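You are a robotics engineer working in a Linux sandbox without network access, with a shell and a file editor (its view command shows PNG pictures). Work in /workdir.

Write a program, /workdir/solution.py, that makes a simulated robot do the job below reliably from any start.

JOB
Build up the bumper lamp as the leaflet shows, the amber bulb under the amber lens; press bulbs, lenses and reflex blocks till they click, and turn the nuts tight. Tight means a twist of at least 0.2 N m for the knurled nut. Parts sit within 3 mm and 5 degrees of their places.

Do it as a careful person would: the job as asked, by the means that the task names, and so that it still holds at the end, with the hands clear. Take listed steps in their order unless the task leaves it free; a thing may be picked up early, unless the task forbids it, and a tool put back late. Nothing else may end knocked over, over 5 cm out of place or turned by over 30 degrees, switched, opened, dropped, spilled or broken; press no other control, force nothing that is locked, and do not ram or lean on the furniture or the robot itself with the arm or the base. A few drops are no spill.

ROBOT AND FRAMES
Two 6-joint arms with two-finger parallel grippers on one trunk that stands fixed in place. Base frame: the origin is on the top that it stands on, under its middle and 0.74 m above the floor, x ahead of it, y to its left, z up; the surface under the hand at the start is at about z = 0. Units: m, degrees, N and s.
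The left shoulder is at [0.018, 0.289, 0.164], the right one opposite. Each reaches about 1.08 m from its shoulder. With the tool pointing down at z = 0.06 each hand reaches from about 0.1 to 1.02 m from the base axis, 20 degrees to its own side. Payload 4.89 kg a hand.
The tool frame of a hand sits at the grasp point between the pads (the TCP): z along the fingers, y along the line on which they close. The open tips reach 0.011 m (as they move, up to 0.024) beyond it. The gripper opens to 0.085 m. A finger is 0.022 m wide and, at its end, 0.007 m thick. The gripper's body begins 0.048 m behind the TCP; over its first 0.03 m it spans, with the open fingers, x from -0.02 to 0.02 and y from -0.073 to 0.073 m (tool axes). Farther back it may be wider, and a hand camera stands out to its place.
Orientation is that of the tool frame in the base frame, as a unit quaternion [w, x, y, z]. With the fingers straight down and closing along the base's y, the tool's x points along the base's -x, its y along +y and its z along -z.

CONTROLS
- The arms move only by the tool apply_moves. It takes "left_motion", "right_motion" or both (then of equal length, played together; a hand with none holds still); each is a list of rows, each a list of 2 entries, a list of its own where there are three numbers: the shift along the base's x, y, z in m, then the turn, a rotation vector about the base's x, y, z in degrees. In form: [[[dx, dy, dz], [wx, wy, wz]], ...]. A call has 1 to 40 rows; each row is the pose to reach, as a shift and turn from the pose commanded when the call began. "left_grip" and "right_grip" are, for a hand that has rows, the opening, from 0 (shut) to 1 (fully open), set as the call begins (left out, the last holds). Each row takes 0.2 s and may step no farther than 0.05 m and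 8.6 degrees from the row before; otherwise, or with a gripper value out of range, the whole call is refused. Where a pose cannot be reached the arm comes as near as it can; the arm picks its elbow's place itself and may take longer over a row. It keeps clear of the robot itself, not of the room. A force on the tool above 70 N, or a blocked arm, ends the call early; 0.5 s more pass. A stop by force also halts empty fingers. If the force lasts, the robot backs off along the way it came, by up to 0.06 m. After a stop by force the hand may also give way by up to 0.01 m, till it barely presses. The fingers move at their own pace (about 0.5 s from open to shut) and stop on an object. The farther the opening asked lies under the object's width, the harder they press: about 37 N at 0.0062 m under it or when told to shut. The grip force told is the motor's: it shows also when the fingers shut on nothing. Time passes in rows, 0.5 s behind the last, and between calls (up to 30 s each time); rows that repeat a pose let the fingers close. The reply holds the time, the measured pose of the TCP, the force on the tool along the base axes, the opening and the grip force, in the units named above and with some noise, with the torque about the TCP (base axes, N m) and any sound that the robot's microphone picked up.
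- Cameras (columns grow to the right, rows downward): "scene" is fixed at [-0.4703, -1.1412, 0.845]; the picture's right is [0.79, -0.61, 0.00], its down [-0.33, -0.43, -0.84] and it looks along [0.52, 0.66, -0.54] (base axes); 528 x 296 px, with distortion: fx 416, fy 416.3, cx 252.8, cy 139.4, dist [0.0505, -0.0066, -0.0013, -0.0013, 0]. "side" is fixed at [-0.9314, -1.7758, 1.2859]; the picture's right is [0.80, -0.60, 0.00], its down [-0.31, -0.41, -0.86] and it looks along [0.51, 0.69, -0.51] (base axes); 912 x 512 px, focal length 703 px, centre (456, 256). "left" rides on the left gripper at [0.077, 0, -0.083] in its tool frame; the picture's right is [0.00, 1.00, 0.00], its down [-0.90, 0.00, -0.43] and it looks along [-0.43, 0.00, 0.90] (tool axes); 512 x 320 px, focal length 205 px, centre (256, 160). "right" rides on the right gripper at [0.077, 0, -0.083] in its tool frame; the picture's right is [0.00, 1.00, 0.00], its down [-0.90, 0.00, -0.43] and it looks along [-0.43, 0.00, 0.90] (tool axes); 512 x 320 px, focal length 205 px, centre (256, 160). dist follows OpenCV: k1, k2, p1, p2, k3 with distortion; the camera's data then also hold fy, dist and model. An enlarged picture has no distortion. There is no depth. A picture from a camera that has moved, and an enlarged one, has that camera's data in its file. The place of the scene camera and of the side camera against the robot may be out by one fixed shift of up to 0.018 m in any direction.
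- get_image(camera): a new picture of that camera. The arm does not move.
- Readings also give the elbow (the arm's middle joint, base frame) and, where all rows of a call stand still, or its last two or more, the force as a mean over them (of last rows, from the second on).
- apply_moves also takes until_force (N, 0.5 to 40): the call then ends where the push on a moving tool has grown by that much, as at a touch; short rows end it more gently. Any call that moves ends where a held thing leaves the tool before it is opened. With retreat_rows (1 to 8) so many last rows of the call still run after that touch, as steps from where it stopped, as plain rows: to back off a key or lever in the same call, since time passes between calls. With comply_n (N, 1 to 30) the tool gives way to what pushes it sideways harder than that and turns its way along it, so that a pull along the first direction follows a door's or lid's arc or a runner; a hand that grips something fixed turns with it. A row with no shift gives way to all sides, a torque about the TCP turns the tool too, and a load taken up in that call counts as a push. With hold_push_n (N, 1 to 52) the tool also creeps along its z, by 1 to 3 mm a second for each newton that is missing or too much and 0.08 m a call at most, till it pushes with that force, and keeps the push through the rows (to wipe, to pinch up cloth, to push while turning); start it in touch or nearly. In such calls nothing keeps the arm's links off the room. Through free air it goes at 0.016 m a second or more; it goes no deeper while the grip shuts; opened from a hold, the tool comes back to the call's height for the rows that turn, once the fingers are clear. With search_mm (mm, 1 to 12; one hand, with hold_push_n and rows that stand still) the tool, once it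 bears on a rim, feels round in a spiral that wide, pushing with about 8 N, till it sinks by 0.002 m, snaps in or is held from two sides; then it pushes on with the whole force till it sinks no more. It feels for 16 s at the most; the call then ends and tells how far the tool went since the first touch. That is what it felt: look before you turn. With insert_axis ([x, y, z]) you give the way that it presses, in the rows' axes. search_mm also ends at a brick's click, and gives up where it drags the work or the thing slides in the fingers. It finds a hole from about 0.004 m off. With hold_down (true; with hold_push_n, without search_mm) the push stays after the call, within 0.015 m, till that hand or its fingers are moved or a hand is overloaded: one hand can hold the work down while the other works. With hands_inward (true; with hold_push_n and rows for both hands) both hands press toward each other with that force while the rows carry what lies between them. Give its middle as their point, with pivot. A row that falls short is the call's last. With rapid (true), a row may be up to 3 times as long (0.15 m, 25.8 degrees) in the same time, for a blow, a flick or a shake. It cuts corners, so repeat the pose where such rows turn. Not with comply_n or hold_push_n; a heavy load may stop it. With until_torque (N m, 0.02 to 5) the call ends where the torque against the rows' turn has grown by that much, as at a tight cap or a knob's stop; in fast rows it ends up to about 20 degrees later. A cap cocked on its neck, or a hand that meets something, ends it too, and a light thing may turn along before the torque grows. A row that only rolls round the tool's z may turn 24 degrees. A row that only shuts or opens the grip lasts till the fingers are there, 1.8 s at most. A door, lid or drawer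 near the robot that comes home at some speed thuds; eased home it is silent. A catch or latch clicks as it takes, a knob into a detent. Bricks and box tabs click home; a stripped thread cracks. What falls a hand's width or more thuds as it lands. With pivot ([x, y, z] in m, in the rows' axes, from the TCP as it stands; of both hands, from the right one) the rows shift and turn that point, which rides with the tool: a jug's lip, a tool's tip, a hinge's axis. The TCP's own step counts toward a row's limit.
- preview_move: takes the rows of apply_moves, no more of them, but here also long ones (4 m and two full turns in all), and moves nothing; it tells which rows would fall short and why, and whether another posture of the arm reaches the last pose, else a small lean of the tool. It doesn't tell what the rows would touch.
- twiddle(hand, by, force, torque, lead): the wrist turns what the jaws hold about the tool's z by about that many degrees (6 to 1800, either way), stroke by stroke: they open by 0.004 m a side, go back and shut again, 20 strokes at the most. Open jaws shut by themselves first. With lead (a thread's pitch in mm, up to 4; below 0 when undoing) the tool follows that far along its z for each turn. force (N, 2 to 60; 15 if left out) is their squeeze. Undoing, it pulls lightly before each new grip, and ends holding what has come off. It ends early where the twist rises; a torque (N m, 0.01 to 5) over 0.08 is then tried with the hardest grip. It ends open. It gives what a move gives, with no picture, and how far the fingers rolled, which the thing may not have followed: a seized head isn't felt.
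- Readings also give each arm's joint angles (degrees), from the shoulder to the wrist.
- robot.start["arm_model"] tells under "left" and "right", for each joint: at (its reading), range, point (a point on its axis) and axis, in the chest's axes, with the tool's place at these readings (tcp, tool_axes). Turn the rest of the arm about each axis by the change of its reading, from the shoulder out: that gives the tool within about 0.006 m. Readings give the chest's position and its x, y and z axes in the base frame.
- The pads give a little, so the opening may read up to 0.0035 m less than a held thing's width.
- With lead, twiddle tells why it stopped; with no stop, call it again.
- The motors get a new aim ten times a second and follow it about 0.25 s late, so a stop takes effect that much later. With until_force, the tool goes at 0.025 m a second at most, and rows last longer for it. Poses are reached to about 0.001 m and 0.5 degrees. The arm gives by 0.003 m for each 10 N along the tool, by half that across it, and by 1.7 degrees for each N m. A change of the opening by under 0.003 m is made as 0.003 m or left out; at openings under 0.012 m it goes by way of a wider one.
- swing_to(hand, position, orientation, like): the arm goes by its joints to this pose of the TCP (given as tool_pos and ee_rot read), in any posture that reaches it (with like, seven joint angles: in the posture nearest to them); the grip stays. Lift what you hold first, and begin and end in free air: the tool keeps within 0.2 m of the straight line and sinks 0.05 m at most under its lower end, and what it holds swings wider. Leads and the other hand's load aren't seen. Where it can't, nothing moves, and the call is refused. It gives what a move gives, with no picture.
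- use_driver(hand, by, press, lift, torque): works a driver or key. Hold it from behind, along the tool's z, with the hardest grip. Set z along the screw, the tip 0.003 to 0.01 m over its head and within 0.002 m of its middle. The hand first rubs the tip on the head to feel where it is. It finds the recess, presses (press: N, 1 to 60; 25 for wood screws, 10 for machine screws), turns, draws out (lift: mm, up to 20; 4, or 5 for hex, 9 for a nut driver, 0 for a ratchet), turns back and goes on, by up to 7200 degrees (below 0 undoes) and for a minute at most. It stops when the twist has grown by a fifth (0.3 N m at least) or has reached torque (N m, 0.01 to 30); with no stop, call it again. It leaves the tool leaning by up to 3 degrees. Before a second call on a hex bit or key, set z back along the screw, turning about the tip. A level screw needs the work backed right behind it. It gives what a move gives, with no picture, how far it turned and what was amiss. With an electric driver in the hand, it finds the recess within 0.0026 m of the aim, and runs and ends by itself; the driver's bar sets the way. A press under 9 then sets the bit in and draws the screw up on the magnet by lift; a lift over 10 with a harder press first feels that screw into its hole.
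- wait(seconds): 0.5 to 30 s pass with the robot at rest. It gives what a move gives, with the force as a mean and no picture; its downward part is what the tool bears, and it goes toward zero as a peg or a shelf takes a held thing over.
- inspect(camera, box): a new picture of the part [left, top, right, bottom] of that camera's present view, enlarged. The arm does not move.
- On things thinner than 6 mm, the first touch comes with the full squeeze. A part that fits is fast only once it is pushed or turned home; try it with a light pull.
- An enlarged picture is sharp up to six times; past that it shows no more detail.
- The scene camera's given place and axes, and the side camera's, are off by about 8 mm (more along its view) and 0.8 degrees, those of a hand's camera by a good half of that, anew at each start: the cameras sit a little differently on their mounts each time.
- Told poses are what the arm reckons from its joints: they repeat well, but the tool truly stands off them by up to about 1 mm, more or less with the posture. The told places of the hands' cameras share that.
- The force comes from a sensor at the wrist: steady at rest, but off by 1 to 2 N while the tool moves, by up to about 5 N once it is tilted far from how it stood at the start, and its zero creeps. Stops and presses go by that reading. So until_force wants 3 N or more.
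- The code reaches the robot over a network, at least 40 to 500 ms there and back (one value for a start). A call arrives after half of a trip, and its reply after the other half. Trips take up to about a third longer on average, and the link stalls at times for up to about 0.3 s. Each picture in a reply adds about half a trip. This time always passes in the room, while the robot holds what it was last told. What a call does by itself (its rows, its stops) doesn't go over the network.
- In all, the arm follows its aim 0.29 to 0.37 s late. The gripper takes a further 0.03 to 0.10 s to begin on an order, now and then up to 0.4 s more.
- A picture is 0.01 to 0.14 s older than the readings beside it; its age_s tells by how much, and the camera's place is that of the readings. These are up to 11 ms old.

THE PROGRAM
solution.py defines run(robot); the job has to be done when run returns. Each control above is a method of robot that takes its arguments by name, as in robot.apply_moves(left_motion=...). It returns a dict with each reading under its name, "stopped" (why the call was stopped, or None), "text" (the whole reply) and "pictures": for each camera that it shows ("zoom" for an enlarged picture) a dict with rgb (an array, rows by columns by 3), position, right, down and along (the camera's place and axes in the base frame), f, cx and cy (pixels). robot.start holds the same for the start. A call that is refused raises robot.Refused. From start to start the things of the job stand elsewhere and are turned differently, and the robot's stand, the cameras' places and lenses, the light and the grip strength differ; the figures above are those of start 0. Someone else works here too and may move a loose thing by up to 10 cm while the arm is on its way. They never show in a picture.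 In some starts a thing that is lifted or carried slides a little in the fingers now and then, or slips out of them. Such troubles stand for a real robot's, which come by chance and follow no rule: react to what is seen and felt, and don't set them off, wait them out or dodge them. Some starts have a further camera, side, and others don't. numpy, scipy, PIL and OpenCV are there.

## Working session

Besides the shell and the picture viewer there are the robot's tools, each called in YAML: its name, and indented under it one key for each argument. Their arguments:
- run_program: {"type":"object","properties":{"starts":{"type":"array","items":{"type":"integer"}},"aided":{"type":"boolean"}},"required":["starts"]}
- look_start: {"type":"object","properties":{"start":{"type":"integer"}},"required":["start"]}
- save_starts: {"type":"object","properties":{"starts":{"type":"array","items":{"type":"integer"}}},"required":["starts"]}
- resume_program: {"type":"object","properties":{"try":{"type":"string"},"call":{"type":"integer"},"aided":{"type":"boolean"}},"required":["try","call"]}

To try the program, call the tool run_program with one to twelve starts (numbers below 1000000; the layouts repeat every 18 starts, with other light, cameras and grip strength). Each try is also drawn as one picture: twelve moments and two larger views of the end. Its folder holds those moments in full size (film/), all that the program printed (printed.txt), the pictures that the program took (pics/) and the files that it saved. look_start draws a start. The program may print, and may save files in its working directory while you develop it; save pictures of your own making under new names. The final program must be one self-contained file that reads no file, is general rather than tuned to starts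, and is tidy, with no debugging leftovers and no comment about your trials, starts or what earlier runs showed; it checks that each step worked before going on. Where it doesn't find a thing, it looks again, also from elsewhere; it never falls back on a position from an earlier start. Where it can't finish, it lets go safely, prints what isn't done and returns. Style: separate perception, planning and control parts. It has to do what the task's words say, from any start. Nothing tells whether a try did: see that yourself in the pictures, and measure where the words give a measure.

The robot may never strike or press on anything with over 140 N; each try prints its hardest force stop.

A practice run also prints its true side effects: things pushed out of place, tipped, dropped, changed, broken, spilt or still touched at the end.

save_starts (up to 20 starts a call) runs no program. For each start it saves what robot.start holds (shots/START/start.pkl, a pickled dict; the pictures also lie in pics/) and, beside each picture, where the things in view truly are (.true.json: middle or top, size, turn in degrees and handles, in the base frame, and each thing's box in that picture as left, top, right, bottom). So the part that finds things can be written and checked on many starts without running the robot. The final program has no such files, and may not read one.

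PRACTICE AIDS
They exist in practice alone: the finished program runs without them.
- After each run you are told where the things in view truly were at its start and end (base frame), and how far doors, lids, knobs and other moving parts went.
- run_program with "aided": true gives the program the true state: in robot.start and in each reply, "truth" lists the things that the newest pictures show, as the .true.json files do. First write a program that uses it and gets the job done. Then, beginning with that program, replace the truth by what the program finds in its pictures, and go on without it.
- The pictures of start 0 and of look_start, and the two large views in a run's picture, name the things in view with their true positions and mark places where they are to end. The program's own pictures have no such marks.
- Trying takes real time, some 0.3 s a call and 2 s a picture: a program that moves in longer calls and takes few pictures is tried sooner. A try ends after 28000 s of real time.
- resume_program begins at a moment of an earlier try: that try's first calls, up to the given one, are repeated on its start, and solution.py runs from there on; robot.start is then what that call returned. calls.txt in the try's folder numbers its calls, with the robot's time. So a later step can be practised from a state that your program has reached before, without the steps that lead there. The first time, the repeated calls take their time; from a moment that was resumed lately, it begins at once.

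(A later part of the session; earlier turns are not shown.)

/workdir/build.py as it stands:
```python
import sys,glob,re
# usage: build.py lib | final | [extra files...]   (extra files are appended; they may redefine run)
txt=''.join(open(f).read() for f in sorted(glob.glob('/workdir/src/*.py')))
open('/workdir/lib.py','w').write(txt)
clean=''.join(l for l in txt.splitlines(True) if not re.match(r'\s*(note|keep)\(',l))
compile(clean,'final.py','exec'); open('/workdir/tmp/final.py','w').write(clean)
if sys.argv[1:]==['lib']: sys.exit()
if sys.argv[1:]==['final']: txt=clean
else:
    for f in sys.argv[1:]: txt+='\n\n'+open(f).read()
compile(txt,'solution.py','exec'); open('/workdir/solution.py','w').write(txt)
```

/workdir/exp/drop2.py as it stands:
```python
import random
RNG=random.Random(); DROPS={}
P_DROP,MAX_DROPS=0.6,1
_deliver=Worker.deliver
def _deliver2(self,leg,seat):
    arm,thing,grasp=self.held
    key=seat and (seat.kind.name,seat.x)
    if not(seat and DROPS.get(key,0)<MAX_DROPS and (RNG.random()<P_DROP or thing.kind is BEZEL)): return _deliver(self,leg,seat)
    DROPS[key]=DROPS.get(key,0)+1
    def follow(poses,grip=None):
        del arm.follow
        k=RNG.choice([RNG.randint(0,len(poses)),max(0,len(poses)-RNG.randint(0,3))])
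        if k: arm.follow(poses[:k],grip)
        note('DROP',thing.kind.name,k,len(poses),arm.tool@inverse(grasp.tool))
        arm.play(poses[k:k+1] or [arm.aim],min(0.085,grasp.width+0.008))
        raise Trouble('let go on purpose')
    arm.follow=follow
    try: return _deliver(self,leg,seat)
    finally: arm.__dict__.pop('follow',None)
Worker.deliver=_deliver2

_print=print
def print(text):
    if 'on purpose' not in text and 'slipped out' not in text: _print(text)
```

```bash
cd /workdir && grep -n "ADD\|cross\|fallen\|leg\|refit\|TROUBLE\|=====\|ripple\|set down\|in hand" runs/060_start816/log.txt | cut -c1-210 | sed -n 1,75p
```

```text
10: 861 #55 cross 1 (amber lens 0.8365 1 [318.2 -336.5 21.7 78.4 52.6 52.5])
11: 861 #55 ADD amber lens [318.2 -336.5 21.7 78.4 52.6 52.5] [-0.001588 1 -0.0002135] None
13: 862 #56 cross 1 (nut 0.8929 1 [283.8 -215.4 7.6 -0.0 -0.0 -0.2])
14: 862 #56 ADD nut [283.8 -215.4 7.6 -0.0 -0.0 -0.2] [0.000328 -0.0006194 1] None
16: 865 #58 cross 1 (red lens 0.3894 1 [391.8 -160.0 27.3 -0.0 -0.0 94.6])
18: 869 #60 cross 2 (red lens 0.2811 1 [393.5 -160.5 21.6 89.9 3.5 3.6])
20: 875 #63 cross 3 (red lens 0.3743 1 [395.6 -158.8 29.7 -3.4 90.0 4.1])
21: 927 #63 fallen (red lens 0.9269 1 [393.1 -161.1 32.7 2.4 -67.4 -162.0])
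22: 927 #63 ADD red lens [393.1 -161.1 32.7 2.4 -67.4 -162.0] [0.005089 0.7091 0.7051] None
24: 940 #64 cross 1 (nut 0.9333 1 [469.1 -225.4 7.6 0.0 -0.0 -0.8])
25: 940 #64 ADD nut [469.1 -225.4 7.6 0.0 -0.0 -0.8] [0.0007803 0.0003067 1] None
27: 943 #66 cross 1 (reflex block 0.8881 0.9875 [107.2 12.3 13.0 -0.1 0.0 102.6])
28: 943 #66 ADD reflex block [107.2 12.3 13.0 -0.1 0.0 102.6] [-0.001449 -0.0005938 1] None
30: 947 #67 cross 1 (reflex block 0.9513 1 [145.3 -134.2 12.8 -0.2 0.1 154.8])
31: 947 #67 ADD reflex block [145.3 -134.2 12.8 -0.2 0.1 154.8] [-0.002585 0.001257 1] None
33: 947 #67 ===== red lens 0
34: 950 #69 refit red lens 0.9428 1 [0.0 0.3 0.4 -0.2 -0.3 -0.1]
35: 951 #69 ripple red lens 1 0.0004234
36: 962 #69 leg red lens (right False 21.36 0.006 [0.0 19.0 -0.0 69.3 69.3 -69.3] [380.0 -160.0 21.6 90.0 0.0 0.0])
37: 978 #73 refit red lens 0.9804 1 [0.4 -1.8 0.2 0.5 -0.0 0.0]
40: 990 #77 leg red lens (right False 20.12 0.006 [0.0 19.0 -0.0 69.3 69.3 -69.3] [380.0 -160.0 21.6 90.0 0.0 0.0])
41: 999 #79 in hand 0.9417 0.8083 [-0.4 0.1 0.3 0.2 0.0 -0.1]
42:1003 #82 set down [0.7 0.5 1.6 -0.1 -0.2 0.2] 0.004
43:1009 #84 leg red lens (right False 11.83 0.006 [0.0 13.4 13.4 100.8 100.8 -41.8] [280.0 -120.0 26.8 -0.0 -0.0 -150.0])
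44:1012 #86 refit red lens 0.9353 1 [1.1 -0.4 0.6 -0.0 0.0 0.2]
47:1018 #90 leg red lens (right False 9.989 0.006 [0.0 13.4 13.4 100.8 100.8 -41.8] [280.0 -120.0 26.8 -0.0 -0.0 -150.0])
48:1027 #93 in hand 0.8138 0.7583 [0.1 -0.1 1.4 0.0 0.0 0.1]
49:1030 #96 set down [0.6 -0.7 -0.1 0.1 0.3 0.1] 0.004
50:1032 #98 leg red lens (left True 0.6778 0.006 [-0.0 0.0 22.2 180.0 -0.0 0.0] [250.4 150.8 50.6 -0.1 0.2 -90.1])
51:1041 #103 refit red lens 0.9575 1 [0.2 -0.0 0.3 -0.0 0.1 -0.0]
54:1044 #107 leg red lens (left True 0.1682 0.006 [-0.0 0.0 22.2 180.0 -0.0 0.0] [250.4 150.8 50.6 -0.1 0.2 -90.1])
55:1047 #109 in hand 0.7788 0.7208 [0.1 -0.1 0.2 -0.0 -0.0 0.1]
61:1065 #122 ===== amber lens 64
62:1067 #124 refit amber lens 0.9473 1 [-0.5 -0.1 -0.1 0.1 -0.1 0.1]
63:1067 #124 ripple amber lens 1 0.0943
64:1072 #124 leg amber lens (right False 11.77 0.006 [0.0 13.4 13.4 100.8 100.8 -41.8] [280.0 -120.0 26.8 -0.0 -0.0 -150.0])
65:1085 #129 refit amber lens 0.9204 1 [0.5 -1.5 0.5 -0.0 0.0 -0.1]
68:1092 #133 leg amber lens (right False 10.06 0.006 [0.0 13.4 13.4 100.8 100.8 -41.8] [280.0 -120.0 26.8 -0.0 -0.0 -150.0])
69:1101 #135 in hand 0.7839 0.7625 [-0.1 -0.3 0.9 0.1 0.0 -0.0]
70:1107 #138 set down [0.4 0.3 0.2 -0.0 -0.1 -0.0] 0.004
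71:1108 #140 leg amber lens (left True 0.6326 0.006 [-0.0 0.0 22.2 180.0 -0.0 0.0] [250.5 214.8 50.6 -0.1 0.2 -90.1])
72:1120 #145 refit amber lens 0.9114 1 [0.6 0.7 0.2 0.0 0.0 0.0]
75:1124 #149 TROUBLE the left hand lost what it held
76:1125 #151 TROUBLE the amber lens slipped out of the fingers
78:1128 #154 cross 1 (amber lens 0.9169 0.975 [296.6 -67.8 26.8 0.1 -0.0 28.0])
79:1128 #154 ADD amber lens [296.6 -67.8 26.8 0.1 -0.0 28.0] [0.001111 0.001656 1] None
80:1129 #156 refit amber lens 0.6774 1 [-0.4 -0.0 0.0 -0.3 -0.0 -0.2]
81:1129 #156 ripple amber lens 1 0.02888
82:1130 #156 leg amber lens (left True 0.6601 0.006 [-0.0 0.0 22.2 0.0 180.0 0.0] [250.5 214.8 50.6 0.2 0.1 89.9])
83:1131 #158 refit amber lens 0.897 1 [0.2 -0.2 0.2 0.3 0.1 0.2]
86:1135 #162 leg amber lens (left True 0.1229 0.006 [-0.0 0.0 22.2 0.0 180.0 0.0] [250.5 214.8 50.6 0.2 0.1 89.9])
87:1138 #164 in hand 0.496 0.7625 [-0.3 -0.6 21.7 0.1 0.0 -0.1]
89:1144 #169 TROUBLE the amber lens slipped out of the fingers
93:1162 #182 cross 1 None
95:1165 #184 cross 2 None
97:1167 #186 cross 3 None
98:1209 #186 fallen (amber lens 0.5884 0.5931 [250.2 214.0 51.9 0.2 0.5 89.5])
99:1209 #186 ADD amber lens [250.2 214.0 51.9 0.2 0.5 89.5] [-0.002985 0.008125 1] None
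100:1224 #189 refit amber lens 0.9178 0.75 [0.7 -0.1 -0.3 0.4 -0.3 0.1]
101:1224 #189 ripple amber lens 1 0.02478
102:1224 #189 leg amber lens (left True 0.2455 0.006 [-0.0 0.0 22.2 180.0 -0.0 0.0] [250.5 214.8 50.6 -0.1 0.2 -90.1])
103:1234 #194 refit amber lens 0.8644 0.8125 [-0.4 0.9 -0.4 -0.2 -0.2 -0.1]
106:1237 #198 leg amber lens (left True 0.1229 0.006 [-0.0 0.0 22.2 180.0 -0.0 0.0] [250.5 214.8 50.6 -0.1 0.2 -90.1])
107:1243 #201 in hand 0.7097 0.7167 [-1.5 -0.2 -0.8 0.1 -0.0 -0.1]
```

```bash
cd /workdir && cp -r src src_060 && cat src/65_rig.py; cat src/60_control.py
```

```text
def viewpoint(point, distance, yaw, pitch):
    """The tool pose whose camera sees a point from that far, looking along yaw and pitch from straight down."""
    tool = tool_at([0, 0, 0], yaw, 17.5 - pitch)
    camera = tool @ CAMERA_MOUNT @ turn(X, 8)
    return shift(point - distance * camera[:3, 2] - camera[:3, 3]) @ tool


class Rig:
    """Both arms and the ways to move and look with them. One arm works while the other waits aside."""

    def __init__(self, robot, world):
        self.robot, self.world, self.readings = robot, world, dict(robot.start, sounds="")
        self.arms = [Arm(robot, hand, self.readings) for hand in HANDS]
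        self.working = None

    @property
    def seeing_arms(self):
        return [arm for arm in self.arms if arm.sees]

    def other(self, arm):
        return self.arms[1 - self.arms.index(arm)]

    def arm_of(self, picture):
        return self.arms[HANDS.index(picture.hand)]

    def clicks(self):
        """How many parts have been heard to snap in, less those heard to pop out."""
        return self.readings["sounds"].count("snap") - self.readings["sounds"].count("pop")

    def as_seen_by(self, arm, at):
        """A pose at the housing, allowing for how that arm stands off its readings there."""
        return arm.housing @ inverse(self.world.housing.pose) @ at

    def space(self, arm, without=(), planned=True):
        """The arm's free space: with the other arm where it is, or where it is planned to wait."""
        other = self.other(arm)
        joints = WAITING_JOINTS if planned else other.joints
        bumps = [(shift(*at[:2], 0), np.array([0.03, 0.03, at[2] + 0.02])) for at in arm.bumps]
        return Space(arm.chain, other.chain, joints, self.world.boxes(without) + bumps, arm.barred)

    def room_below(self, arm, tool, held):
        """How far the hand can go straight down from a pose."""
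        stride = 0.0005
        way = arm.chain.joints([raised(tool, -depth) for depth in np.arange(0, tool[2, 3] + stride, stride)])
        free = self.space(arm, [held]).gaps(way, hand_balls(arm.opening))[0] > 0.001
        return stride * np.argmin(np.r_[free, False])

    def drive(self, arm, target, grip=None, load=np.zeros((0, 4)), without=(), onward=()):
        """Takes the tool to a pose by a free way. Near the robot itself, that and the onward poses are previewed."""
        balls = np.r_[hand_balls(arm.opening), hand_balls(arm.opening if grip is None else grip), load]
        space, goal = self.space(arm, without, False), arm.chain.joints(target)[0]
        way = None if np.isnan(goal[0]) else space.route(arm.joints, goal, balls, arm.trail)
        poses = way and arm.along(way)
        close = space.room([target, *onward], balls)[1].min() < 0.007
        if way is None or (close and not arm.in_reach(poses + list(onward), grip)):
            raise NoWay(f"no free way for the {arm.hand} arm")
        arm.follow(poses, grip)
        arm.trail += way

    def stand_aside(self, arm):
        try:
            if gap_between(arm.tool, arm.waiting_pose)[0] > 0.01:
                self.drive(arm, arm.waiting_pose)
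        except NoWay:
            raise Trouble(f"the {arm.hand} arm is hemmed in") from None

    def travel(self, arm, target, **options):
        self.stand_aside(self.other(arm))
        self.working = arm
        self.drive(arm, target, **options)

    def rods(self, arm, joints, other_joints):
        other = self.other(arm)
        groups = [[part[0] if part.ndim == 3 else part for part in a.chain.rods(q)]
                  for a, q in ((arm, joints), (other, other_joints))]
        return [np.concatenate(part) for part in zip(*groups, hand_rods(other.chain.tool(other_joints)[0]), MAST_RODS)]

    def view(self, arm, joints):
        """What the arm's camera would see from a posture."""
        tool, rods = arm.chain.tool(joints)[0], self.rods(arm, joints, WAITING_JOINTS)
        return View(tool @ CAMERA_MOUNT @ arm.camera_fix, arm.focal, tool, FULL_OPENING, rods)

    def viewpoints(self, arm, points, distance, directions, without=(), share=0.85):
        """Those poses for (yaw, pitch) directions that the arm can take and that show that share of the points."""
        tools = [viewpoint(np.mean(points, axis=0), distance, *direction) for direction in directions]
        things, robot = self.space(arm).room(tools, hand_balls(FULL_OPENING))
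        others = self.world.others(*without)
        for tool, fine in zip(tools, (things > 0.015) & (robot > 0.005)):
            if fine and self.view(arm, arm.chain.joints(tool)[0]).shows(points, others).mean() > share:
                yield tool

    def picture(self, arm, around=None):
        """A picture from the arm's camera; enlarged to the points, if any are given."""
        if around is None:
            data = self.robot.get_image(camera=arm.hand)["pictures"][arm.hand]
        else:
            view = View(arm.tool @ CAMERA_MOUNT @ arm.camera_fix, arm.focal, arm.tool, arm.opening, None)
            pixels = view.project(around).clip(0, WIDE_SIZE)
            low, high = pixels.min(axis=0), pixels.max(axis=0)
            size = WIDE_SIZE * np.clip(np.max((high - low) / WIDE_SIZE), 1 / 6, 0.99)
            low = np.clip((low + high - size) / 2, 0, WIDE_SIZE - size)
            box = np.r_[low, low + size].round().astype(int).tolist()
            data = self.robot.inspect(camera=arm.hand, box=box)["pictures"]["zoom"]
        rods = self.rods(arm, arm.joints, self.other(arm).joints)
        return Picture(data, arm.camera_fix, arm.hand, arm.tool, arm.opening, rods)


# ======================================================================================
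# Control: moving the arms
# ======================================================================================

ROW_STRIDE, ROW_SWING, ROWS_PER_CALL = 0.045, 8.0, 40
WAITING_JOINTS = np.array([-150.0, -10, 108, 98, 90, 0])


class Arm:
    """One arm with its gripper and camera."""

    def __init__(self, robot, hand, readings):
        self.robot, self.hand, self.readings = robot, hand, readings
        self.chain = Chain(robot.start["arm_model"][hand], robot.start["chest position"])
        self.aim = self.tool
        self.housing = None  # the housing's pose as this arm's camera sees it
        self.trail, self.barred = [], []  # the postures that it came by, and those to which no way was found
        self.bumps = []  # where the tool stood when the arm met something unforeseen
        self.camera_fix, self.focal = np.eye(4), robot.start["pictures"][hand]["f"]
        self.sees = not is_blank(robot.start["pictures"][hand]["rgb"])  # a blind arm only fetches for the other
        self.side = self.chain.mirror[1]
        self.waiting_pose = self.chain.tool(WAITING_JOINTS)[0]

    def mirrored(self, x, y, z, yaw, lean):
        """A pose given for the left arm, as this arm takes it."""
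        return tool_at([x, self.side * y, z], self.side * yaw, lean)

    @property
    def tool(self):
        w, x, y, z = self.readings[self.hand + "_ee_rot"]
        return pose(Rotation.from_quat([x, y, z, w]).as_matrix(), self.readings[self.hand + "_tool_pos"])

    @property
    def joints(self):
        return np.delete(np.array(self.readings[self.hand + "_joint angles"], float), 2)

    @property
    def opening(self):
        return self.readings[self.hand + "_opening"]

    def bar(self, tool):
        """Keeps plans away from a tool pose."""
        self.barred.append(self.chain.joints(tool)[0])

    def grips(self, width):
        return -0.004 < self.opening - width < 0.003 and self.readings[self.hand + "_finger_force"] > 5

    def read(self, reply):
        self.readings.update(reply)
        self.readings["sounds"] += str(reply.get("heard", "")) + " "
        return reply

    def rows(self, poses):
        steps = np.array([step_between(self.aim, p) for p in poses])
        for before, step in zip(steps[:, 3:], steps[1:, 3:]):  # a turn may go on past half a circle
            step[:] = min((step + whole * unit(step) for whole in (0, -360, 360)),
                          key=lambda same: np.linalg.norm(same - before))
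        return [[step[:3].tolist(), step[3:].tolist()] for step in steps]

    def play(self, poses, grip=None, **options):
        """Runs one call through the poses. The aim is what the next call's rows start from."""
        if grip is not None:
            options[self.hand + "_grip"] = float(np.clip(grip / FULL_OPENING, 0, 1))
        try:
            reply = self.read(self.robot.apply_moves(**{self.hand + "_motion": self.rows(poses)}, **options))
        except self.robot.Refused as refusal:
            self.aim = self.tool
            raise Trouble(f"a move of the {self.hand} arm was refused: {refusal}") from None
        if "hold_push_n" in options or "the measured one" in str(reply["stopped"]):
            self.aim = self.tool
        elif reply["stopped"]:
            way = [p for a, b in zip([self.aim] + poses, poses) for p in line_of_poses(a, b, 0.0002, 0.5)]
            self.aim = min(way, key=lambda p: np.dot(gap_between(p, self.tool), [1, 0.0005]))
        else:
            self.aim = poses[-1]
        return reply

    def follow(self, poses, grip=None):
        """Moves through free air. If it meets something there, it goes a little way back."""
        while poses:
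            count = 1
            while count < min(len(poses), ROWS_PER_CALL) and gap_between(self.aim, poses[count])[1] < 160:
                count += 1
            way = [self.aim] + poses[:count]
            stopped = self.play(way[1:], grip)["stopped"]
            poses, grip = poses[count:], None
            if stopped and "held thing" in stopped:
                raise Trouble(f"the {self.hand} hand lost what it held")
            if stopped:
                self.bumps.append(self.tool[:3, 3])
                self.retrace(way)
                raise Trouble(f"the {self.hand} arm was {stopped}")
            lag = step_between(self.aim, self.tool)
            if np.linalg.norm(lag[:3]) > 0.006 or np.linalg.norm(lag[3:]) > 3:
                self.aim = self.tool
                raise Trouble(f"the {self.hand} arm fell short by {np.linalg.norm(lag[:3]):.3f} m")
            self.aim = nudge(self.aim, 0.3 * lag)

    def retrace(self, way):
        """Goes back by a few of the poses along which the tool has come."""
        here = np.argmin([np.dot(gap_between(p, self.tool), [1, 0.005]) for p in way])
        back = [self.aim] + way[max(0, here - 4):max(1, here)][::-1]
        self.play([p for a, b in zip(back, back[1:]) for p in line_of_poses(a, b, ROW_STRIDE, ROW_SWING)])

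    def go(self, target, grip=None, stride=ROW_STRIDE):
        self.follow(line_of_poses(self.aim, target, stride, ROW_SWING), grip)

    def aim_for(self, target):
        """The aim that takes the tool to the target, allowing for how it stands off its aim now."""
        return nudge(self.aim, step_between(self.tool, target))

    def feel(self, target, force, stride):
        """Moves straight to the target, but stops where the push has grown by force. Tells whether it touched."""
        poses = line_of_poses(self.aim, self.aim_for(target), stride, 2)
        return any(self.play(poses[k:k + ROWS_PER_CALL], until_force=force)["stopped"]
                   for k in range(0, len(poses), ROWS_PER_CALL))

        self.play([self.aim], opening)

    def rise(self, height, grip=None):
        self.go(raised(self.aim, height), grip)

    def back_off(self, height):
        """Rises as well as it can, such as out of a push, under which the tool stood off its aim."""
        self.play(line_of_poses(self.aim, raised(self.aim, height), ROW_STRIDE, ROW_SWING))
        self.aim = self.tool

    def twiddle(self, **options):
        reply = self.read(self.robot.twiddle(hand=self.hand, **options))
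        self.aim = self.tool
        return reply

    def along(self, way):
        """Tool poses, one a row, that take the arm through the listed joint angles."""
        fine = np.concatenate([np.linspace(a, b, int(np.max(np.abs(b - a)) / 0.5) + 2)[1:]
                               for a, b in zip(way, way[1:])])
        tools, ends = self.chain.tool(fine), {tuple(joints) for joints in way}
        poses, last, last_joints = [], self.aim, way[0]
        for k, tool in enumerate(tools[:-1]):
            far, angle = gap_between(last, tools[k + 1])
            if (far > ROW_STRIDE or angle > ROW_SWING or tuple(fine[k]) in ends
                    or np.max(np.abs(fine[k + 1] - last_joints)) > 10):
                poses.append(tool)
                last, last_joints = tool, fine[k]
        return poses + [tools[-1]]

    def in_reach(self, poses, grip):
        """Asks the robot whether it can pass through the poses with the fingers at that opening."""
        if grip is not None and abs(grip - self.opening) > 0.004:
            self.set_grip(grip)
        picked = np.unique(np.linspace(0, len(poses) - 1, ROWS_PER_CALL).round().astype(int))
        rows = self.rows(poses)
        reply = self.robot.preview_move(**{self.hand + "_motion": [rows[k] for k in picked]})
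        return "fall short" not in reply["text"]
```

```bash
cd /workdir && cat src/45_space.py; sed -n 1,25p src/00_head.py
```

```text
FREE_GAP = 0.012


class Space:
    """Where one arm may go while the other stands still."""

    def __init__(self, chain, other_chain, other_joints, boxes, barred):
        self.chain, self.boxes, self.barred = chain, list(boxes), barred
        starts, ends, radii = other_chain.rods(other_joints)
        hand = hand_rods(other_chain.tool(other_joints)[0])
        self.rods = (np.r_[starts[0], hand[0], MAST_RODS[0]], np.r_[ends[0], hand[1], MAST_RODS[1]],
                     np.r_[radii + 0.02, hand[2] + 0.03, MAST_RODS[2] + 0.008])

    def gaps(self, joints, balls):
        """For rows of joint angles: the least room to things, and the least room to the robot."""
        joints = np.atleast_2d(joints)
        tools = self.chain.tool(joints)
        hand = np.einsum("nij,bj->nbi", tools[:, :3, :3], balls[:, :3]) + tools[:, None, :3, 3]
        starts, ends, radii = self.chain.rods(joints)
        counts = (0, 0, 3, 8, 3, 8, 4, 3, 3)
        link = np.repeat(np.arange(len(counts)), counts)
        t = np.concatenate([np.linspace(0, 1, n) for n in counts])[:, None]
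        points = np.concatenate([hand, starts[:, link] * (1 - t) + ends[:, link] * t], axis=1)
        size = np.r_[balls[:, 3], radii[link]]
        padded = size + np.r_[np.zeros(len(balls)), np.full(len(link), 0.012)]

        lowest = points[..., 2] - padded
        things = lowest.min(axis=1)
        for box in self.boxes:
            reach = np.abs(box[0][:3, :3]) @ box[1]
            near = lowest < box[0][2, 3] + reach[2] + 0.04
            for axis in (0, 1):
                near &= np.abs(points[..., axis] - box[0][axis, 3]) < reach[axis] + padded + 0.04
            rows, cols = np.nonzero(near)
            np.minimum.at(things, rows, box_distance(points[rows, cols], box) - padded[cols])

        robot = (rod_distance(points, *self.rods).min(axis=2) - size).min(axis=1)
        far_end = np.r_[np.ones(len(balls), bool), link >= 7]
        own = rod_distance(points[:, far_end], starts[:, :4], ends[:, :4], radii[:4]).min(axis=2)
        fore = rod_distance(hand, starts[:, 5:6], ends[:, 5:6], radii[5:6])[..., 0] - balls[:, 3]
        own = np.minimum((own - size[far_end]).min(axis=1), fore.min(axis=1))
        return things, np.minimum(robot, own - 0.026)

    def room(self, tools, balls):
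        """Like gaps, for tool poses; far below zero where the arm cannot reach them."""
        joints = self.chain.joints(tools, spare=4.0)
        fine = ~np.isnan(joints[:, 0])
        for posture in self.barred:
            fine &= ~np.all(np.abs(joints - posture) < [2, 2, 2, 2, 2, 50], axis=1)
        things, robot = np.full((2, len(joints)), -1.0)
        if fine.any():
            things[fine], robot[fine] = self.gaps(joints[fine], balls)
        return things, robot

    def route(self, start, goal, balls, trail):
        """Joint angles to pass on a free way from start to goal, or None. The arm came to the start by the trail."""
        things, robot = self.gaps([start, goal], balls)
        need = np.minimum(FREE_GAP, things - 0.002), np.minimum(0.01, robot - 0.003)
        ends = self.chain.tool([start, goal])[:, :3, 3]

        def free(a, b):
            way = joint_line(a, b)
            for some in (way[3::6], way):
                away = np.linalg.norm(self.chain.tool(some)[:, None, :3, 3] - ends, axis=2)
                for gap, least, full in zip(self.gaps(some, balls), need, (FREE_GAP, 0.01)):
                    if np.any(gap < np.minimum(full, (least + 0.1 * away).min(axis=1))):
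                        return False
            return True

        def above(joints, height):
            return self.chain.joints(raised(self.chain.tool(joints)[0], height))[0]

        if free(start, goal):
            return [start, goal]
        for up, down in sorted(itertools.product((0, 0.04, 0.09, 0.16), repeat=2), key=sum)[1:]:
            way = [start, above(start, up), above(goal, down), goal]
            if not np.isnan(way).any() and all(free(a, b) for a, b in zip(way, way[1:])):
                return way
        ways_back = [[start]]
        for joints in trail[:-12:-1]:
            if self.gaps(joint_line(ways_back[-1][-1], joints), balls)[0].min() < min(0.003, need[0][0]):
                break
            ways_back.append(ways_back[-1] + [joints])
        return self._searched_route([ways_back, [[goal]]], free)

    def _searched_route(self, trees, free):
        """Grows a tree of free moves from each end until the two meet."""
        chance, waists = np.random.default_rng(0), [tree[0][0][0] for tree in trees]
        low = np.maximum(self.chain.low + 5, [min(waists) - 25, -35, 50, 30, 45, -170])
        high = np.minimum(self.chain.high - 5, [max(waists) + 25, 45, 145, 150, 135, 170])

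        def nearest(tree, joints):
            return min(tree, key=lambda way: np.sum(np.abs(way[-1] - joints) * [3, 3, 3, 1, 1, 0.3]))

        for k in range(900):
            way = nearest(trees[k % 2], sample := chance.uniform(low, high))
            joints = way[-1] + (sample - way[-1]) * chance.uniform(0.3, 1, 6) * chance.uniform(0.2, 1)
            if self.chain.tool(joints)[0, 2, 2] > -0.4 or not free(way[-1], joints):
                continue
            trees[k % 2].append(way + [joints])
            rest = nearest(trees[1 - k % 2], joints)
            if free(joints, rest[-1]):
                way = way + [joints] + rest[::-1]
                return shortened(way if k % 2 == 0 else way[::-1], free)
        return None


def joint_line(a, b):
    """Joint angles in small steps from a to b."""
    return np.linspace(a, b, int(np.max(np.abs(b - a) / [1.2, 1.2, 1.5, 3, 3, 5])) + 4)


def shortened(way, free):
    out, here = [way[0]], 0
    while here < len(way) - 1:
        here = next(k for k in range(len(way) - 1, here, -1) if k == here + 1 or free(way[here], way[k]))
        out.append(way[here])
    return out
"""Builds up the bumper lamp: reflectors, bulbs, lenses, reflex blocks, bezel and nuts.

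The hands' cameras are calibrated on the housing, and each part is found by fitting the edges of
its model to their pictures. A part that lies wrongly for its seat is set down and taken anew. It
is measured between the pads, lowered by feel, and then pressed till it clicks or turned till tight.
A part that is not where it was thought to be is looked for.

The file runs from geometry and models through perception, planning and control to the job itself.
Lengths are in metres, angles in degrees, poses are 4 x 4 matrices.
"""
import copy
import dataclasses
import functools
import itertools
from dataclasses import dataclass, field

import cv2
import numpy as np
from scipy import ndimage
from scipy.optimize import least_squares
from scipy.spatial import ConvexHull
from scipy.spatial.transform import Rotation

MM = 0.001
HANDS = ("left", "right")
```

```bash
cd /workdir && python3 build.py exp/common.py exp/drop2.py
```

```text
(no output)
```

run_program:
  starts: [830,831,832,833,834,835,836,837]

```text
start 830: the program ran to its end; ended at 2934 s after 865 calls; force stops 1, the hardest at 70 N; side effects: none; picture: runs/061_start830/film.png
truly, at the start (base frame, m): chrome reflector middle [0.216, 0.586, 0.01], turned 56.0 degrees; chrome reflector middle [0.1, 0.716, 0.01], turned -55.0 degrees; chrome reflector middle [0.401, 0.621, 0.01], turned 117.0 degrees; lamp bezel middle [0.399, 0.208, 0.018], turned -104.0 degrees; amber bulb middle [0.424, 0.416, 0.01], turned -15.0 degrees; clear bulb middle [0.143, 0.582, 0.01], turned -48.0 degrees; clear bulb middle [0.396, 0.728, 0.01], turned -17.0 degrees; amber lamp lens middle [0.202, -0.169, 0.022], turned -170.0 degrees; red lamp lens middle [0.412, -0.138, 0.022], turned -84.0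 degrees; white lamp lens middle [0.143, 0.234, 0.022], turned -124.0 degrees; red reflex block middle [0.262, -0.08, 0.013], turned 123.0 degrees; red reflex block middle [0.097, 0.05, 0.013], turned 65.0 degrees; knurled nut middle [0.32, -0.051, 0.008], turned 78.0 degrees; knurled nut middle [0.256, -0.297, 0.008], turned -154.0 degrees; bezel rest middle [0.399, 0.208, 0.006], turned -104.0 degrees; spray can middle [0.665, 0.81, 0.1], turned -96.0 degrees
truly, at the end (base frame, m): chrome reflector middle [0.25, 0.314, 0.034], turned 90.0 degrees; chrome reflector middle [0.251, 0.249, 0.034], turned -90.0 degrees; chrome reflector middle [0.251, 0.186, 0.034], turned 90.0 degrees; lamp bezel middle [0.25, 0.251, 0.036], turned 90.0 degrees; amber bulb middle [0.25, 0.314, 0.049], turned -90.0 degrees; clear bulb middle [0.25, 0.25, 0.049], turned 89.0 degrees; clear bulb middle [0.25, 0.186, 0.049], turned -90.0 degrees; amber lamp lens middle [0.25, 0.314, 0.051], turned -90.0 degrees; red lamp lens middle [0.25, 0.25, 0.051], turned -90.0 degrees; white lamp lens middle [0.25, 0.186, 0.051], turned -90.0 degrees; red reflex block middle [0.25, 0.359, 0.037], turned -90.0 degrees; red reflex block middle [0.25, 0.141, 0.037], turned -90.0 degrees; knurled nut middle [0.25, 0.1, 0.05], turned 140.0 degrees; knurled nut middle [0.25, 0.4, 0.049], turned -53.0 degrees
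While fitting the reflector: the reflector was not gripped as planned.
While fitting the reflex block: the reflex block lies otherwise than it seemed.
While fitting the reflex block: the reflex block lies otherwise than it seemed.
The lamp is built up.

start 831: the program ran to its end; ended at 2291 s after 793 calls; force stops 0; side effects: none; picture: runs/061_start831/film.png
truly, at the start (base frame, m): chrome reflector middle [0.435, 0.647, 0.01], turned 13.0 degrees; chrome reflector middle [0.254, 0.727, 0.01], turned -81.0 degrees; chrome reflector middle [0.396, 0.502, 0.01], turned 20.0 degrees; lamp bezel middle [0.37, 0.25, 0.018], turned -90.0 degrees; amber bulb middle [0.319, 0.461, 0.01], turned 167.0 degrees; clear bulb middle [0.22, 0.529, 0.01], turned -76.0 degrees; clear bulb middle [0.332, 0.694, 0.01], turned -131.0 degrees; amber lamp lens middle [0.337, -0.154, 0.022], turned 156.0 degrees; red lamp lens middle [0.238, -0.048, 0.022], turned 72.0 degrees; white lamp lens middle [0.021, -0.193, 0.022], turned -81.0 degrees; red reflex block middle [0.265, -0.254, 0.013], turned 46.0 degrees; red reflex block middle [0.328, -0.03, 0.013], turned -86.0 degrees; knurled nut middle [0.44, 0.031, 0.008], turned -35.0 degrees; knurled nut middle [0.25, 0.027, 0.008], turned -6.0 degrees; leaflet middle [0.592, 0.18, 0.133], turned -96.0 degrees; bezel rest middle [0.37, 0.25, 0.006], turned -90.0 degrees
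truly, at the end (base frame, m): chrome reflector middle [0.25, 0.186, 0.034], turned -90.0 degrees; chrome reflector middle [0.25, 0.25, 0.034], turned -90.0 degrees; lamp bezel middle [0.25, 0.251, 0.036], turned 90.0 degrees; clear bulb middle [0.25, 0.186, 0.049], turned -91.0 degrees; amber lamp lens middle [0.25, 0.314, 0.051], turned -90.0 degrees; red lamp lens middle [0.25, 0.25, 0.051], turned -90.0 degrees; white lamp lens middle [0.25, 0.186, 0.051], turned 90.0 degrees; red reflex block middle [0.25, 0.141, 0.037], turned -90.0 degrees; red reflex block middle [0.25, 0.359, 0.037], turned 90.0 degrees; knurled nut middle [0.25, 0.1, 0.05], turned -6.0 degrees; knurled nut middle [0.25, 0.4, 0.049], turned 33.0 degrees
While fitting the reflector: the reflector is not where it was.
While fitting the reflector: the reflector is not where it was.
While fitting the reflector: the reflector could not be reached: the fingers met something.
While fitting the amber bulb: the amber bulb is not where it was.
The lamp is built up.

start 832: the program ran to its end; ended at 2254 s after 726 calls; force stops 0; side effects: none; picture: runs/061_start832/film.png
truly, at the start (base frame, m): chrome reflector middle [0.335, 0.662, 0.01], turned -67.0 degrees; chrome reflector middle [0.237, 0.58, 0.01], turned -91.0 degrees; chrome reflector middle [0.19, 0.468, 0.01], turned -87.0 degrees; lamp bezel middle [0.362, 0.199, 0.017], turned 100.0 degrees; amber bulb middle [0.384, 0.525, 0.01], turned -68.0 degrees; clear bulb middle [0.103, 0.534, 0.01], turned -162.0 degrees; clear bulb middle [0.431, 0.427, 0.01], turned 50.0 degrees; amber lamp lens middle [0.296, -0.316, 0.022], turned 129.0 degrees; red lamp lens middle [0.297, -0.204, 0.022], turned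 121.0 degrees; white lamp lens middle [0.056, -0.161, 0.022], turned 115.0 degrees; red reflex block middle [0.395, -0.334, 0.013], turned 75.0 degrees; red reflex block middle [0.117, -0.064, 0.013], turned 175.0 degrees; knurled nut middle [0.261, -0.081, 0.008], turned 61.0 degrees; knurled nut middle [0.556, -0.093, 0.008], turned -79.0 degrees; bezel rest middle [0.379, 0.166, 0.006], turned -95.0 degrees; leaflet middle [0.592, 0.225, 0.133], turned -89.0 degrees
truly, at the end (base frame, m): chrome reflector middle [0.251, 0.086, 0.034], turned 90.0 degrees; chrome reflector middle [0.25, 0.15, 0.034], turned -90.0 degrees; chrome reflector middle [0.25, 0.214, 0.034], turned -90.0 degrees; lamp bezel middle [0.25, 0.151, 0.036], turned 90.0 degrees; amber bulb middle [0.25, 0.214, 0.049], turned 90.0 degrees; clear bulb middle [0.25, 0.086, 0.049], turned -89.0 degrees; clear bulb middle [0.25, 0.15, 0.049], turned -90.0 degrees; amber lamp lens middle [0.25, 0.214, 0.051], turned -90.0 degrees; red lamp lens middle [0.25, 0.15, 0.051], turned 90.0 degrees; white lamp lens middle [0.25, 0.086, 0.051], turned -90.0 degrees; red reflex block middle [0.25, 0.041, 0.037], turned 90.0 degrees; red reflex block middle [0.25, 0.259, 0.037], turned 90.0 degrees; knurled nut middle [0.25, 0.0, 0.05], turned -125.0 degrees; knurled nut middle [0.25, 0.3, 0.049], turned 162.0 degrees
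While fitting the clear bulb: the clear bulb is not where it was.
While fitting the bezel: the left hand lost what it held.
The lamp is built up.

start 833: the program ran to its end; ended at 2471 s after 811 calls; force stops 0; side effects: none; picture: runs/061_start833/film.png
truly, at the start (base frame, m): chrome reflector middle [0.099, -0.044, 0.01], turned -68.0 degrees; chrome reflector middle [0.435, 0.284, 0.01], turned 27.0 degrees; chrome reflector middle [0.387, 0.148, 0.01], turned -85.0 degrees; lamp bezel middle [0.384, -0.127, 0.017], turned 103.0 degrees; amber bulb middle [0.408, 0.357, 0.01], turned -99.0 degrees; clear bulb middle [0.125, 0.222, 0.01], turned 129.0 degrees; clear bulb middle [0.231, 0.283, 0.01], turned 150.0 degrees; amber lamp lens middle [0.227, -0.411, 0.022], turned 38.0 degrees; red lamp lens middle [0.39, -0.458, 0.022], turned -174.0 degrees; white lamp lens middle [0.292, -0.599, 0.022], turned 81.0 degrees; red reflex block middle [0.2, -0.561, 0.013], turned -38.0 degrees; red reflex block middle [0.345, -0.332, 0.013], turned 98.0 degrees; knurled nut middle [0.127, -0.154, 0.008], turned 175.0 degrees; knurled nut middle [0.261, -0.516, 0.008], turned -171.0 degrees; bezel rest middle [0.364, -0.1, 0.006], turned -90.0 degrees; leaflet middle [0.614, -0.022, 0.133], turned -89.0 degrees
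truly, at the end (base frame, m): chrome reflector middle [0.25, -0.1, 0.034], turned 90.0 degrees; chrome reflector middle [0.25, -0.164, 0.034], turned -90.0 degrees; lamp bezel middle [0.25, -0.099, 0.036], turned -90.0 degrees; amber bulb middle [0.25, -0.036, 0.049], turned -91.0 degrees; clear bulb middle [0.25, -0.1, 0.049], turned 91.0 degrees; amber lamp lens middle [0.25, -0.036, 0.051], turned -90.0 degrees; red lamp lens middle [0.25, -0.1, 0.051], turned 90.0 degrees; white lamp lens middle [0.25, -0.164, 0.051], turned 90.0 degrees; red reflex block middle [0.25, -0.209, 0.037], turned -90.0 degrees; red reflex block middle [0.25, 0.009, 0.037], turned 89.0 degrees; knurled nut middle [0.25, -0.25, 0.05], turned 54.0 degrees; knurled nut middle [0.25, 0.05, 0.05], turned 82.0 degrees
While fitting the reflex block: the reflex block lies otherwise than it seemed.
While fitting the reflex block: the reflex block lies otherwise than it seemed.
While fitting the reflex block: the right hand lost what it held.
While fitting the reflex block: the reflex block lies otherwise than it seemed.
The lamp is built up.

start 834: the program ran to its end; ended at 2584 s after 845 calls; force stops 0; side effects: none; picture: runs/061_start834/film.png
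truly, at the start (base frame, m): chrome reflector middle [0.154, 0.624, 0.01], turned 19.0 degrees; chrome reflector middle [0.152, 0.524, 0.01], turned 163.0 degrees; chrome reflector middle [0.274, 0.641, 0.01], turned -60.0 degrees; lamp bezel middle [0.373, 0.102, 0.018], turned -80.0 degrees; amber bulb middle [0.209, 0.367, 0.01], turned 80.0 degrees; clear bulb middle [0.37, 0.325, 0.01], turned -134.0 degrees; clear bulb middle [0.435, 0.314, 0.01], turned 127.0 degrees; amber lamp lens middle [0.318, -0.338, 0.022], turned 68.0 degrees; red lamp lens middle [0.051, -0.126, 0.022], turned -114.0 degrees; white lamp lens middle [0.371, -0.124, 0.022], turned 177.0 degrees; red reflex block middle [0.107, 0.011, 0.013], turned 103.0 degrees; red reflex block middle [0.145, -0.135, 0.013], turned 155.0 degrees; knurled nut middle [0.469, -0.226, 0.008], turned 81.0 degrees; knurled nut middle [0.283, -0.217, 0.008], turned 19.0 degrees; leaflet middle [0.591, 0.047, 0.133], turned -91.0 degrees; spray can middle [0.665, 0.71, 0.1], turned -96.0 degrees
truly, at the end (base frame, m): chrome reflector middle [0.25, 0.15, 0.034], turned 90.0 degrees; chrome reflector middle [0.25, 0.214, 0.034], turned 89.0 degrees; chrome reflector middle [0.25, 0.086, 0.034], turned -90.0 degrees; lamp bezel middle [0.25, 0.149, 0.036], turned 90.0 degrees; amber bulb middle [0.25, 0.214, 0.049], turned -89.0 degrees; clear bulb middle [0.25, 0.15, 0.049], turned 88.0 degrees; clear bulb middle [0.25, 0.086, 0.049], turned -89.0 degrees; amber lamp lens middle [0.25, 0.214, 0.051], turned 90.0 degrees; red lamp lens middle [0.25, 0.15, 0.051], turned -90.0 degrees; white lamp lens middle [0.25, 0.086, 0.051], turned 90.0 degrees; red reflex block middle [0.25, 0.259, 0.037],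 turned 90.0 degrees; red reflex block middle [0.25, 0.041, 0.037], turned 90.0 degrees; knurled nut middle [0.25, 0.3, 0.05], turned 52.0 degrees; knurled nut middle [0.25, 0.0, 0.049], turned -173.0 degrees
The lamp is built up.

start 835: the program ran to its end; ended at 2055 s after 699 calls; force stops 0; side effects: none; picture: runs/061_start835/film.png
truly, at the start (base frame, m): chrome reflector middle [0.32, 0.318, 0.01], turned -122.0 degrees; chrome reflector middle [0.042, 0.234, 0.01], turned -33.0 degrees; chrome reflector middle [0.139, 0.239, 0.01], turned 89.0 degrees; lamp bezel middle [0.417, -0.09, 0.015], turned 92.0 degrees; amber bulb middle [0.328, 0.114, 0.01], turned 34.0 degrees; clear bulb middle [0.242, 0.208, 0.01], turned -111.0 degrees; clear bulb middle [0.383, 0.23, 0.012], turned 139.0 degrees; amber lamp lens middle [0.231, -0.498, 0.022], turned 9.0 degrees; red lamp lens middle [0.372, -0.313, 0.022], turned 97.0 degrees; white lamp lens middle [0.021, -0.267, 0.022], turned 8.0 degrees; red reflex block middle [0.263, -0.317, 0.013], turned -108.0 degrees; red reflex block middle [0.317, -0.585, 0.013], turned -170.0 degrees; knurled nut middle [0.444, -0.491, 0.008], turned -43.0 degrees; knurled nut middle [0.264, -0.39, 0.008], turned -52.0 degrees; leaflet middle [0.575, -0.047, 0.133], turned -93.0 degrees; parts box middle [0.645, -0.57, 0.05], turned -86.0 degrees
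truly, at the end (base frame, m): chrome reflector middle [0.249, 0.014, 0.034], turned -90.0 degrees; chrome reflector middle [0.25, -0.05, 0.034], turned -90.0 degrees; chrome reflector middle [0.25, -0.114, 0.034], turned -90.0 degrees; lamp bezel middle [0.25, -0.049, 0.036], turned -90.0 degrees; amber bulb middle [0.25, 0.014, 0.049], turned 92.0 degrees; clear bulb middle [0.25, -0.114, 0.049], turned -90.0 degrees; clear bulb middle [0.25, -0.05, 0.049], turned -89.0 degrees; amber lamp lens middle [0.25, 0.014, 0.051], turned -90.0 degrees; red lamp lens middle [0.25, -0.05, 0.051], turned 90.0 degrees; white lamp lens middle [0.25, -0.114, 0.051], turned -90.0 degrees; red reflex block middle [0.25, -0.159, 0.037], turned -90.0 degrees; red reflex block middle [0.25, 0.059, 0.037], turned -90.0 degrees; knurled nut middle [0.25, 0.1, 0.049], turned 95.0 degrees; knurled nut middle [0.25, -0.2, 0.05], turned 18.0 degrees
While fitting the clear bulb: the clear bulb is not where it was.
While fitting the clear bulb: the left hand lost what it held.
The lamp is built up.

start 836: the program ran to its end; ended at 2334 s after 729 calls; force stops 0; side effects: none; picture: runs/061_start836/film.png
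truly, at the start (base frame, m): chrome reflector middle [0.081, 0.181, 0.01], turned -131.0 degrees; chrome reflector middle [0.436, 0.284, 0.01], turned -176.0 degrees; chrome reflector middle [0.327, 0.155, 0.01], turned 70.0 degrees; lamp bezel middle [0.31, -0.072, 0.018], turned -91.0 degrees; amber bulb middle [0.108, 0.292, 0.01], turned 91.0 degrees; clear bulb middle [0.094, -0.02, 0.01], turned -2.0 degrees; clear bulb middle [0.163, 0.344, 0.01], turned -140.0 degrees; amber lamp lens middle [0.285, -0.406, 0.022], turned -69.0 degrees; red lamp lens middle [0.242, -0.546, 0.022], turned 13.0 degrees; white lamp lens middle [0.323, -0.296, 0.022], turned 167.0 degrees; red reflex block middle [0.154, -0.358, 0.013], turned -89.0 degrees; red reflex block middle [0.186, -0.42, 0.013], turned 114.0 degrees; knurled nut middle [0.021, -0.273, 0.008], turned 71.0 degrees; knurled nut middle [0.11, -0.57, 0.008], turned -156.0 degrees; leaflet middle [0.486, -0.053, 0.133], turned -88.0 degrees; bezel rest middle [0.31, -0.072, 0.006], turned -91.0 degrees
truly, at the end (base frame, m): chrome reflector middle [0.2, -0.1, 0.034], turned -90.0 degrees; chrome reflector middle [0.2, -0.036, 0.034], turned -90.0 degrees; chrome reflector middle [0.201, -0.164, 0.034], turned -90.0 degrees; lamp bezel middle [0.2, -0.099, 0.036], turned -90.0 degrees; amber bulb middle [0.2, -0.036, 0.049], turned -92.0 degrees; clear bulb middle [0.2, -0.1, 0.049], turned -90.0 degrees; clear bulb middle [0.2, -0.164, 0.049], turned 90.0 degrees; amber lamp lens middle [0.2, -0.036, 0.051], turned -90.0 degrees; red lamp lens middle [0.2, -0.1, 0.051], turned 90.0 degrees; white lamp lens middle [0.2, -0.164, 0.051], turned 90.0 degrees; red reflex block middle [0.2, 0.009, 0.037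], turned 90.0 degrees; red reflex block middle [0.2, -0.209, 0.037], turned 90.0 degrees; knurled nut middle [0.2, -0.25, 0.049], turned -177.0 degrees; knurled nut middle [0.2, 0.05, 0.049], turned 139.0 degrees
While fitting the reflector: the left hand lost what it held.
The lamp is built up.

start 837: the program ran to its end; ended at 2235 s after 716 calls; force stops 0; side effects: none; picture: runs/061_start837/film.png
truly, at the start (base frame, m): chrome reflector middle [0.162, 0.023, 0.01], turned 171.0 degrees; chrome reflector middle [0.074, -0.124, 0.01], turned 104.0 degrees; chrome reflector middle [0.455, 0.182, 0.01], turned 127.0 degrees; lamp bezel middle [0.354, -0.248, 0.018], turned -89.0 degrees; amber bulb middle [0.252, 0.003, 0.01], turned -32.0 degrees; clear bulb middle [0.384, 0.234, 0.01], turned -162.0 degrees; clear bulb middle [0.437, -0.156, 0.01], turned -32.0 degrees; amber lamp lens middle [0.075, -0.629, 0.022], turned 104.0 degrees; red lamp lens middle [0.502, -0.701, 0.022], turned -31.0 degrees; white lamp lens middle [0.277, -0.534, 0.022], turned -30.0 degrees; red reflex block middle [0.159, -0.573, 0.013], turned -81.0 degrees; red reflex block middle [0.474, -0.496, 0.013], turned 172.0 degrees; knurled nut middle [0.486, -0.563, 0.008], turned -132.0 degrees; knurled nut middle [0.284, -0.614, 0.008], turned -168.0 degrees; leaflet middle [0.593, -0.244, 0.133], turned -92.0 degrees; bezel rest middle [0.354, -0.248, 0.006], turned -89.0 degrees
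truly, at the end (base frame, m): chrome reflector middle [0.25, -0.25, 0.034], turned 90.0 degrees; chrome reflector middle [0.25, -0.314, 0.034], turned 90.0 degrees; chrome reflector middle [0.25, -0.186, 0.034], turned -90.0 degrees; lamp bezel middle [0.25, -0.249, 0.036], turned 90.0 degrees; amber bulb middle [0.25, -0.186, 0.049], turned 91.0 degrees; clear bulb middle [0.25, -0.314, 0.049], turned 90.0 degrees; clear bulb middle [0.25, -0.25, 0.049], turned 90.0 degrees; amber lamp lens middle [0.25, -0.186, 0.051], turned -90.0 degrees; red lamp lens middle [0.25, -0.25, 0.051], turned -90.0 degrees; white lamp lens middle [0.25, -0.314, 0.051], turned -90.0 degrees; red reflex block middle [0.25, -0.359, 0.037], turned 90.0 degrees; red reflex block middle [0.25, -0.141, 0.037], turned 90.0 degrees; knurled nut middle [0.25, -0.1, 0.049], turned 96.0 degrees; knurled nut middle [0.25, -0.4, 0.05], turned 21.0 degrees
While fitting the nut: the nut is not where it was.
The lamp is built up.
```

```bash
cd /workdir && grep -c DROP runs/061_*/log.txt | tr '\n' ' '; echo; grep -n -i -B1 "70 N\|above the limit\|too hard" runs/061_start830/replies.txt | cut -c1-420 | head -6; echo; grep -n -B9 -A3 "otherwise" runs/061_start833/log.txt | cut -c1-200 | head -60
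```

```text
runs/061_start830/log.txt:9 runs/061_start831/log.txt:11 runs/061_start832/log.txt:8 runs/061_start833/log.txt:11 runs/061_start834/log.txt:10 runs/061_start835/log.txt:10 runs/061_start836/log.txt:10 runs/061_start837/log.txt:9 
644-#372 apply_moves {'left_motion': 22, 'until_force': 40}
645:   time_s: 1152.2 | left_tool_pos: [0.2518, 0.3158, 0.0931] | left_ee_rot: [-0.001, 0.924, 0.382, -0.002] | left_force: [-0.2, -1.2, 1.7] | left_ft_torque: [-0.06, 0.09, 0.01] | left_opening: 0.0 | left_finger_force: 40.8 | left_joint angles: [-9.2, -43.9, 0.0, 154.0, 109.9, 90.1, -144.3] | left_elbow: [-0.2299, 0.3659, 0.4699] | right_tool_pos: [-0.232, -0.7438, 0.2864] | right_ee_rot: [0.001, 0.966, 0.26, 0.001
646-#373 apply_moves {'left_motion': 2}
647:   time_s: 1153.7 | left_tool_pos: [0.252, 0.3162, 0.1433] | left_ee_rot: [-0.002, 0.924, 0.383, 0.0] | left_force: [-0.4, 0.0, -1.1] | left_ft_torque: [0.0, -0.04, -0.01] | left_opening: 0.0 | left_finger_force: 41.1 | left_joint angles: [-9.2, -47.5, 0.0, 147.2, 99.6, 90.2, -144.3] | left_elbow: [-0.248, 0.3633, 0.4511] | right_tool_pos: [-0.232, -0.7438, 0.2864] | right_ee_rot: [0.001, 0.966, 0.26, 0.001] | ri
648-#374 apply_moves {'left_motion': 8, 'left_grip': 1.0}
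649:   time_s: 1156.5 | left_tool_pos: [0.1791, 0.2157, 0.1271] | left_ee_rot: [-0.01, 0.985, -0.08, -0.151] | left_force: [-0.3, -0.3, -0.8] | left_ft_torque: [0.05, 0.02, -0.02] | left_opening: 0.0851 | left_finger_force: 0.1 | left_joint angles: [20.6, -28.6, 0.0, 141.1, 95.4, 86.4, -169.2] | left_elbow: [-0.133, 0.4851, 0.537] | right_tool_pos: [-0.232, -0.7437, 0.2864] | right_ee_rot: [0.001, 0.966, 0.26, 0.001]

347-2132 #587 shut 0.022 0.022
348-2138 #588 leg reflex block (right False 10.35 0.006 [0.0 -17.1 17.1 -100.8 100.8 41.8] [20.0 -160.0 13.0 0.0 0.0 90.0])
349-2141 #589 DROP reflex block 4 25 [20.6 -158.5 76.2 -63.6 63.7 -45.0]
350-2142 #590 TROUBLE let go on purpose
351-2143 #592 TROUBLE the reflex block slipped out of the fingers
352-2147 #595 spot [0.076 -0.112 0.012] (reflex block 0.8582 1 [79.9 -110.6 11.2 -74.1 65.7 74.4])
353-2147 #595 cross 1 (reflex block 0.8582 1 [79.9 -110.6 11.2 -74.1 65.7 74.4])
354-2147 #595 ADD reflex block [79.9 -110.6 11.2 -74.1 65.7 74.4] [-1 -0.0004109 0.003556] None
355-2153 #597 refit reflex block 0.6844 1 [-0.7 1.2 -0.0 -0.2 0.0 0.0]
356:2153 #597 TROUBLE the reflex block lies otherwise than it seemed
357-2157 #599 refit reflex block 0.5883 1 [-0.3 1.0 -0.4 -0.1 -0.1 -0.1]
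358:2157 #599 TROUBLE the reflex block lies otherwise than it seemed
359-2160 #601 refit reflex block 0.9693 1 [-0.1 -0.5 0.4 0.1 0.2 0.0]
360-2160 #601 ripple reflex block 1 0.1313
361-2164 #601 leg reflex block (left False 14.16 0.006 [17.0 0.0 14.3 163.1 0.0 -76.1] [20.0 -160.0 13.0 0.0 0.0 -30.0])
--
372-2219 #626 TROUBLE the right hand lost what it held
373-2221 #628 TROUBLE the reflex block slipped out of the fingers
374-2224 #631 spot [-0.04 -0.164 0.012] (reflex block 0.7483 1 [-37.4 -165.1 13.3 0.5 -0.2 134.4])
375-2224 #631 cross 1 (reflex block 0.7483 1 [-37.4 -165.1 13.3 0.5 -0.2 134.4])
376-2224 #631 ADD reflex block [-37.4 -165.1 13.3 0.5 -0.2 134.4] [0.007618 -0.0004677 1] None
377-2226 #633 refit reflex block 0.6884 1 [0.6 0.3 -0.7 -0.6 -0.6 -0.1]
378-2226 #633 ripple reflex block 1 -0.0006555
379-2254 #633 leg reflex block (right False 25 0.006 [0.0 -17.1 -17.1 -35.2 35.2 84.9] [20.0 -160.0 21.6 -69.3 69.3 -69.3])
380-2270 #637 refit reflex block 0.4848 1 [-4.9 -0.2 0.5 0.3 0.3 0.1]
381:2270 #637 TROUBLE the reflex block lies otherwise than it seemed
382-2274 #639 refit reflex block 0.9659 1 [0.4 -0.1 -0.3 0.1 0.1 0.0]
383-2274 #639 ripple reflex block 1 0.08938
384-2277 #639 leg reflex block (left False 15.01 0.006 [18.2 0.0 12.7 -0.0 -125.0 -0.0] [20.0 -160.0 13.0 0.0 0.0 -30.0])
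```

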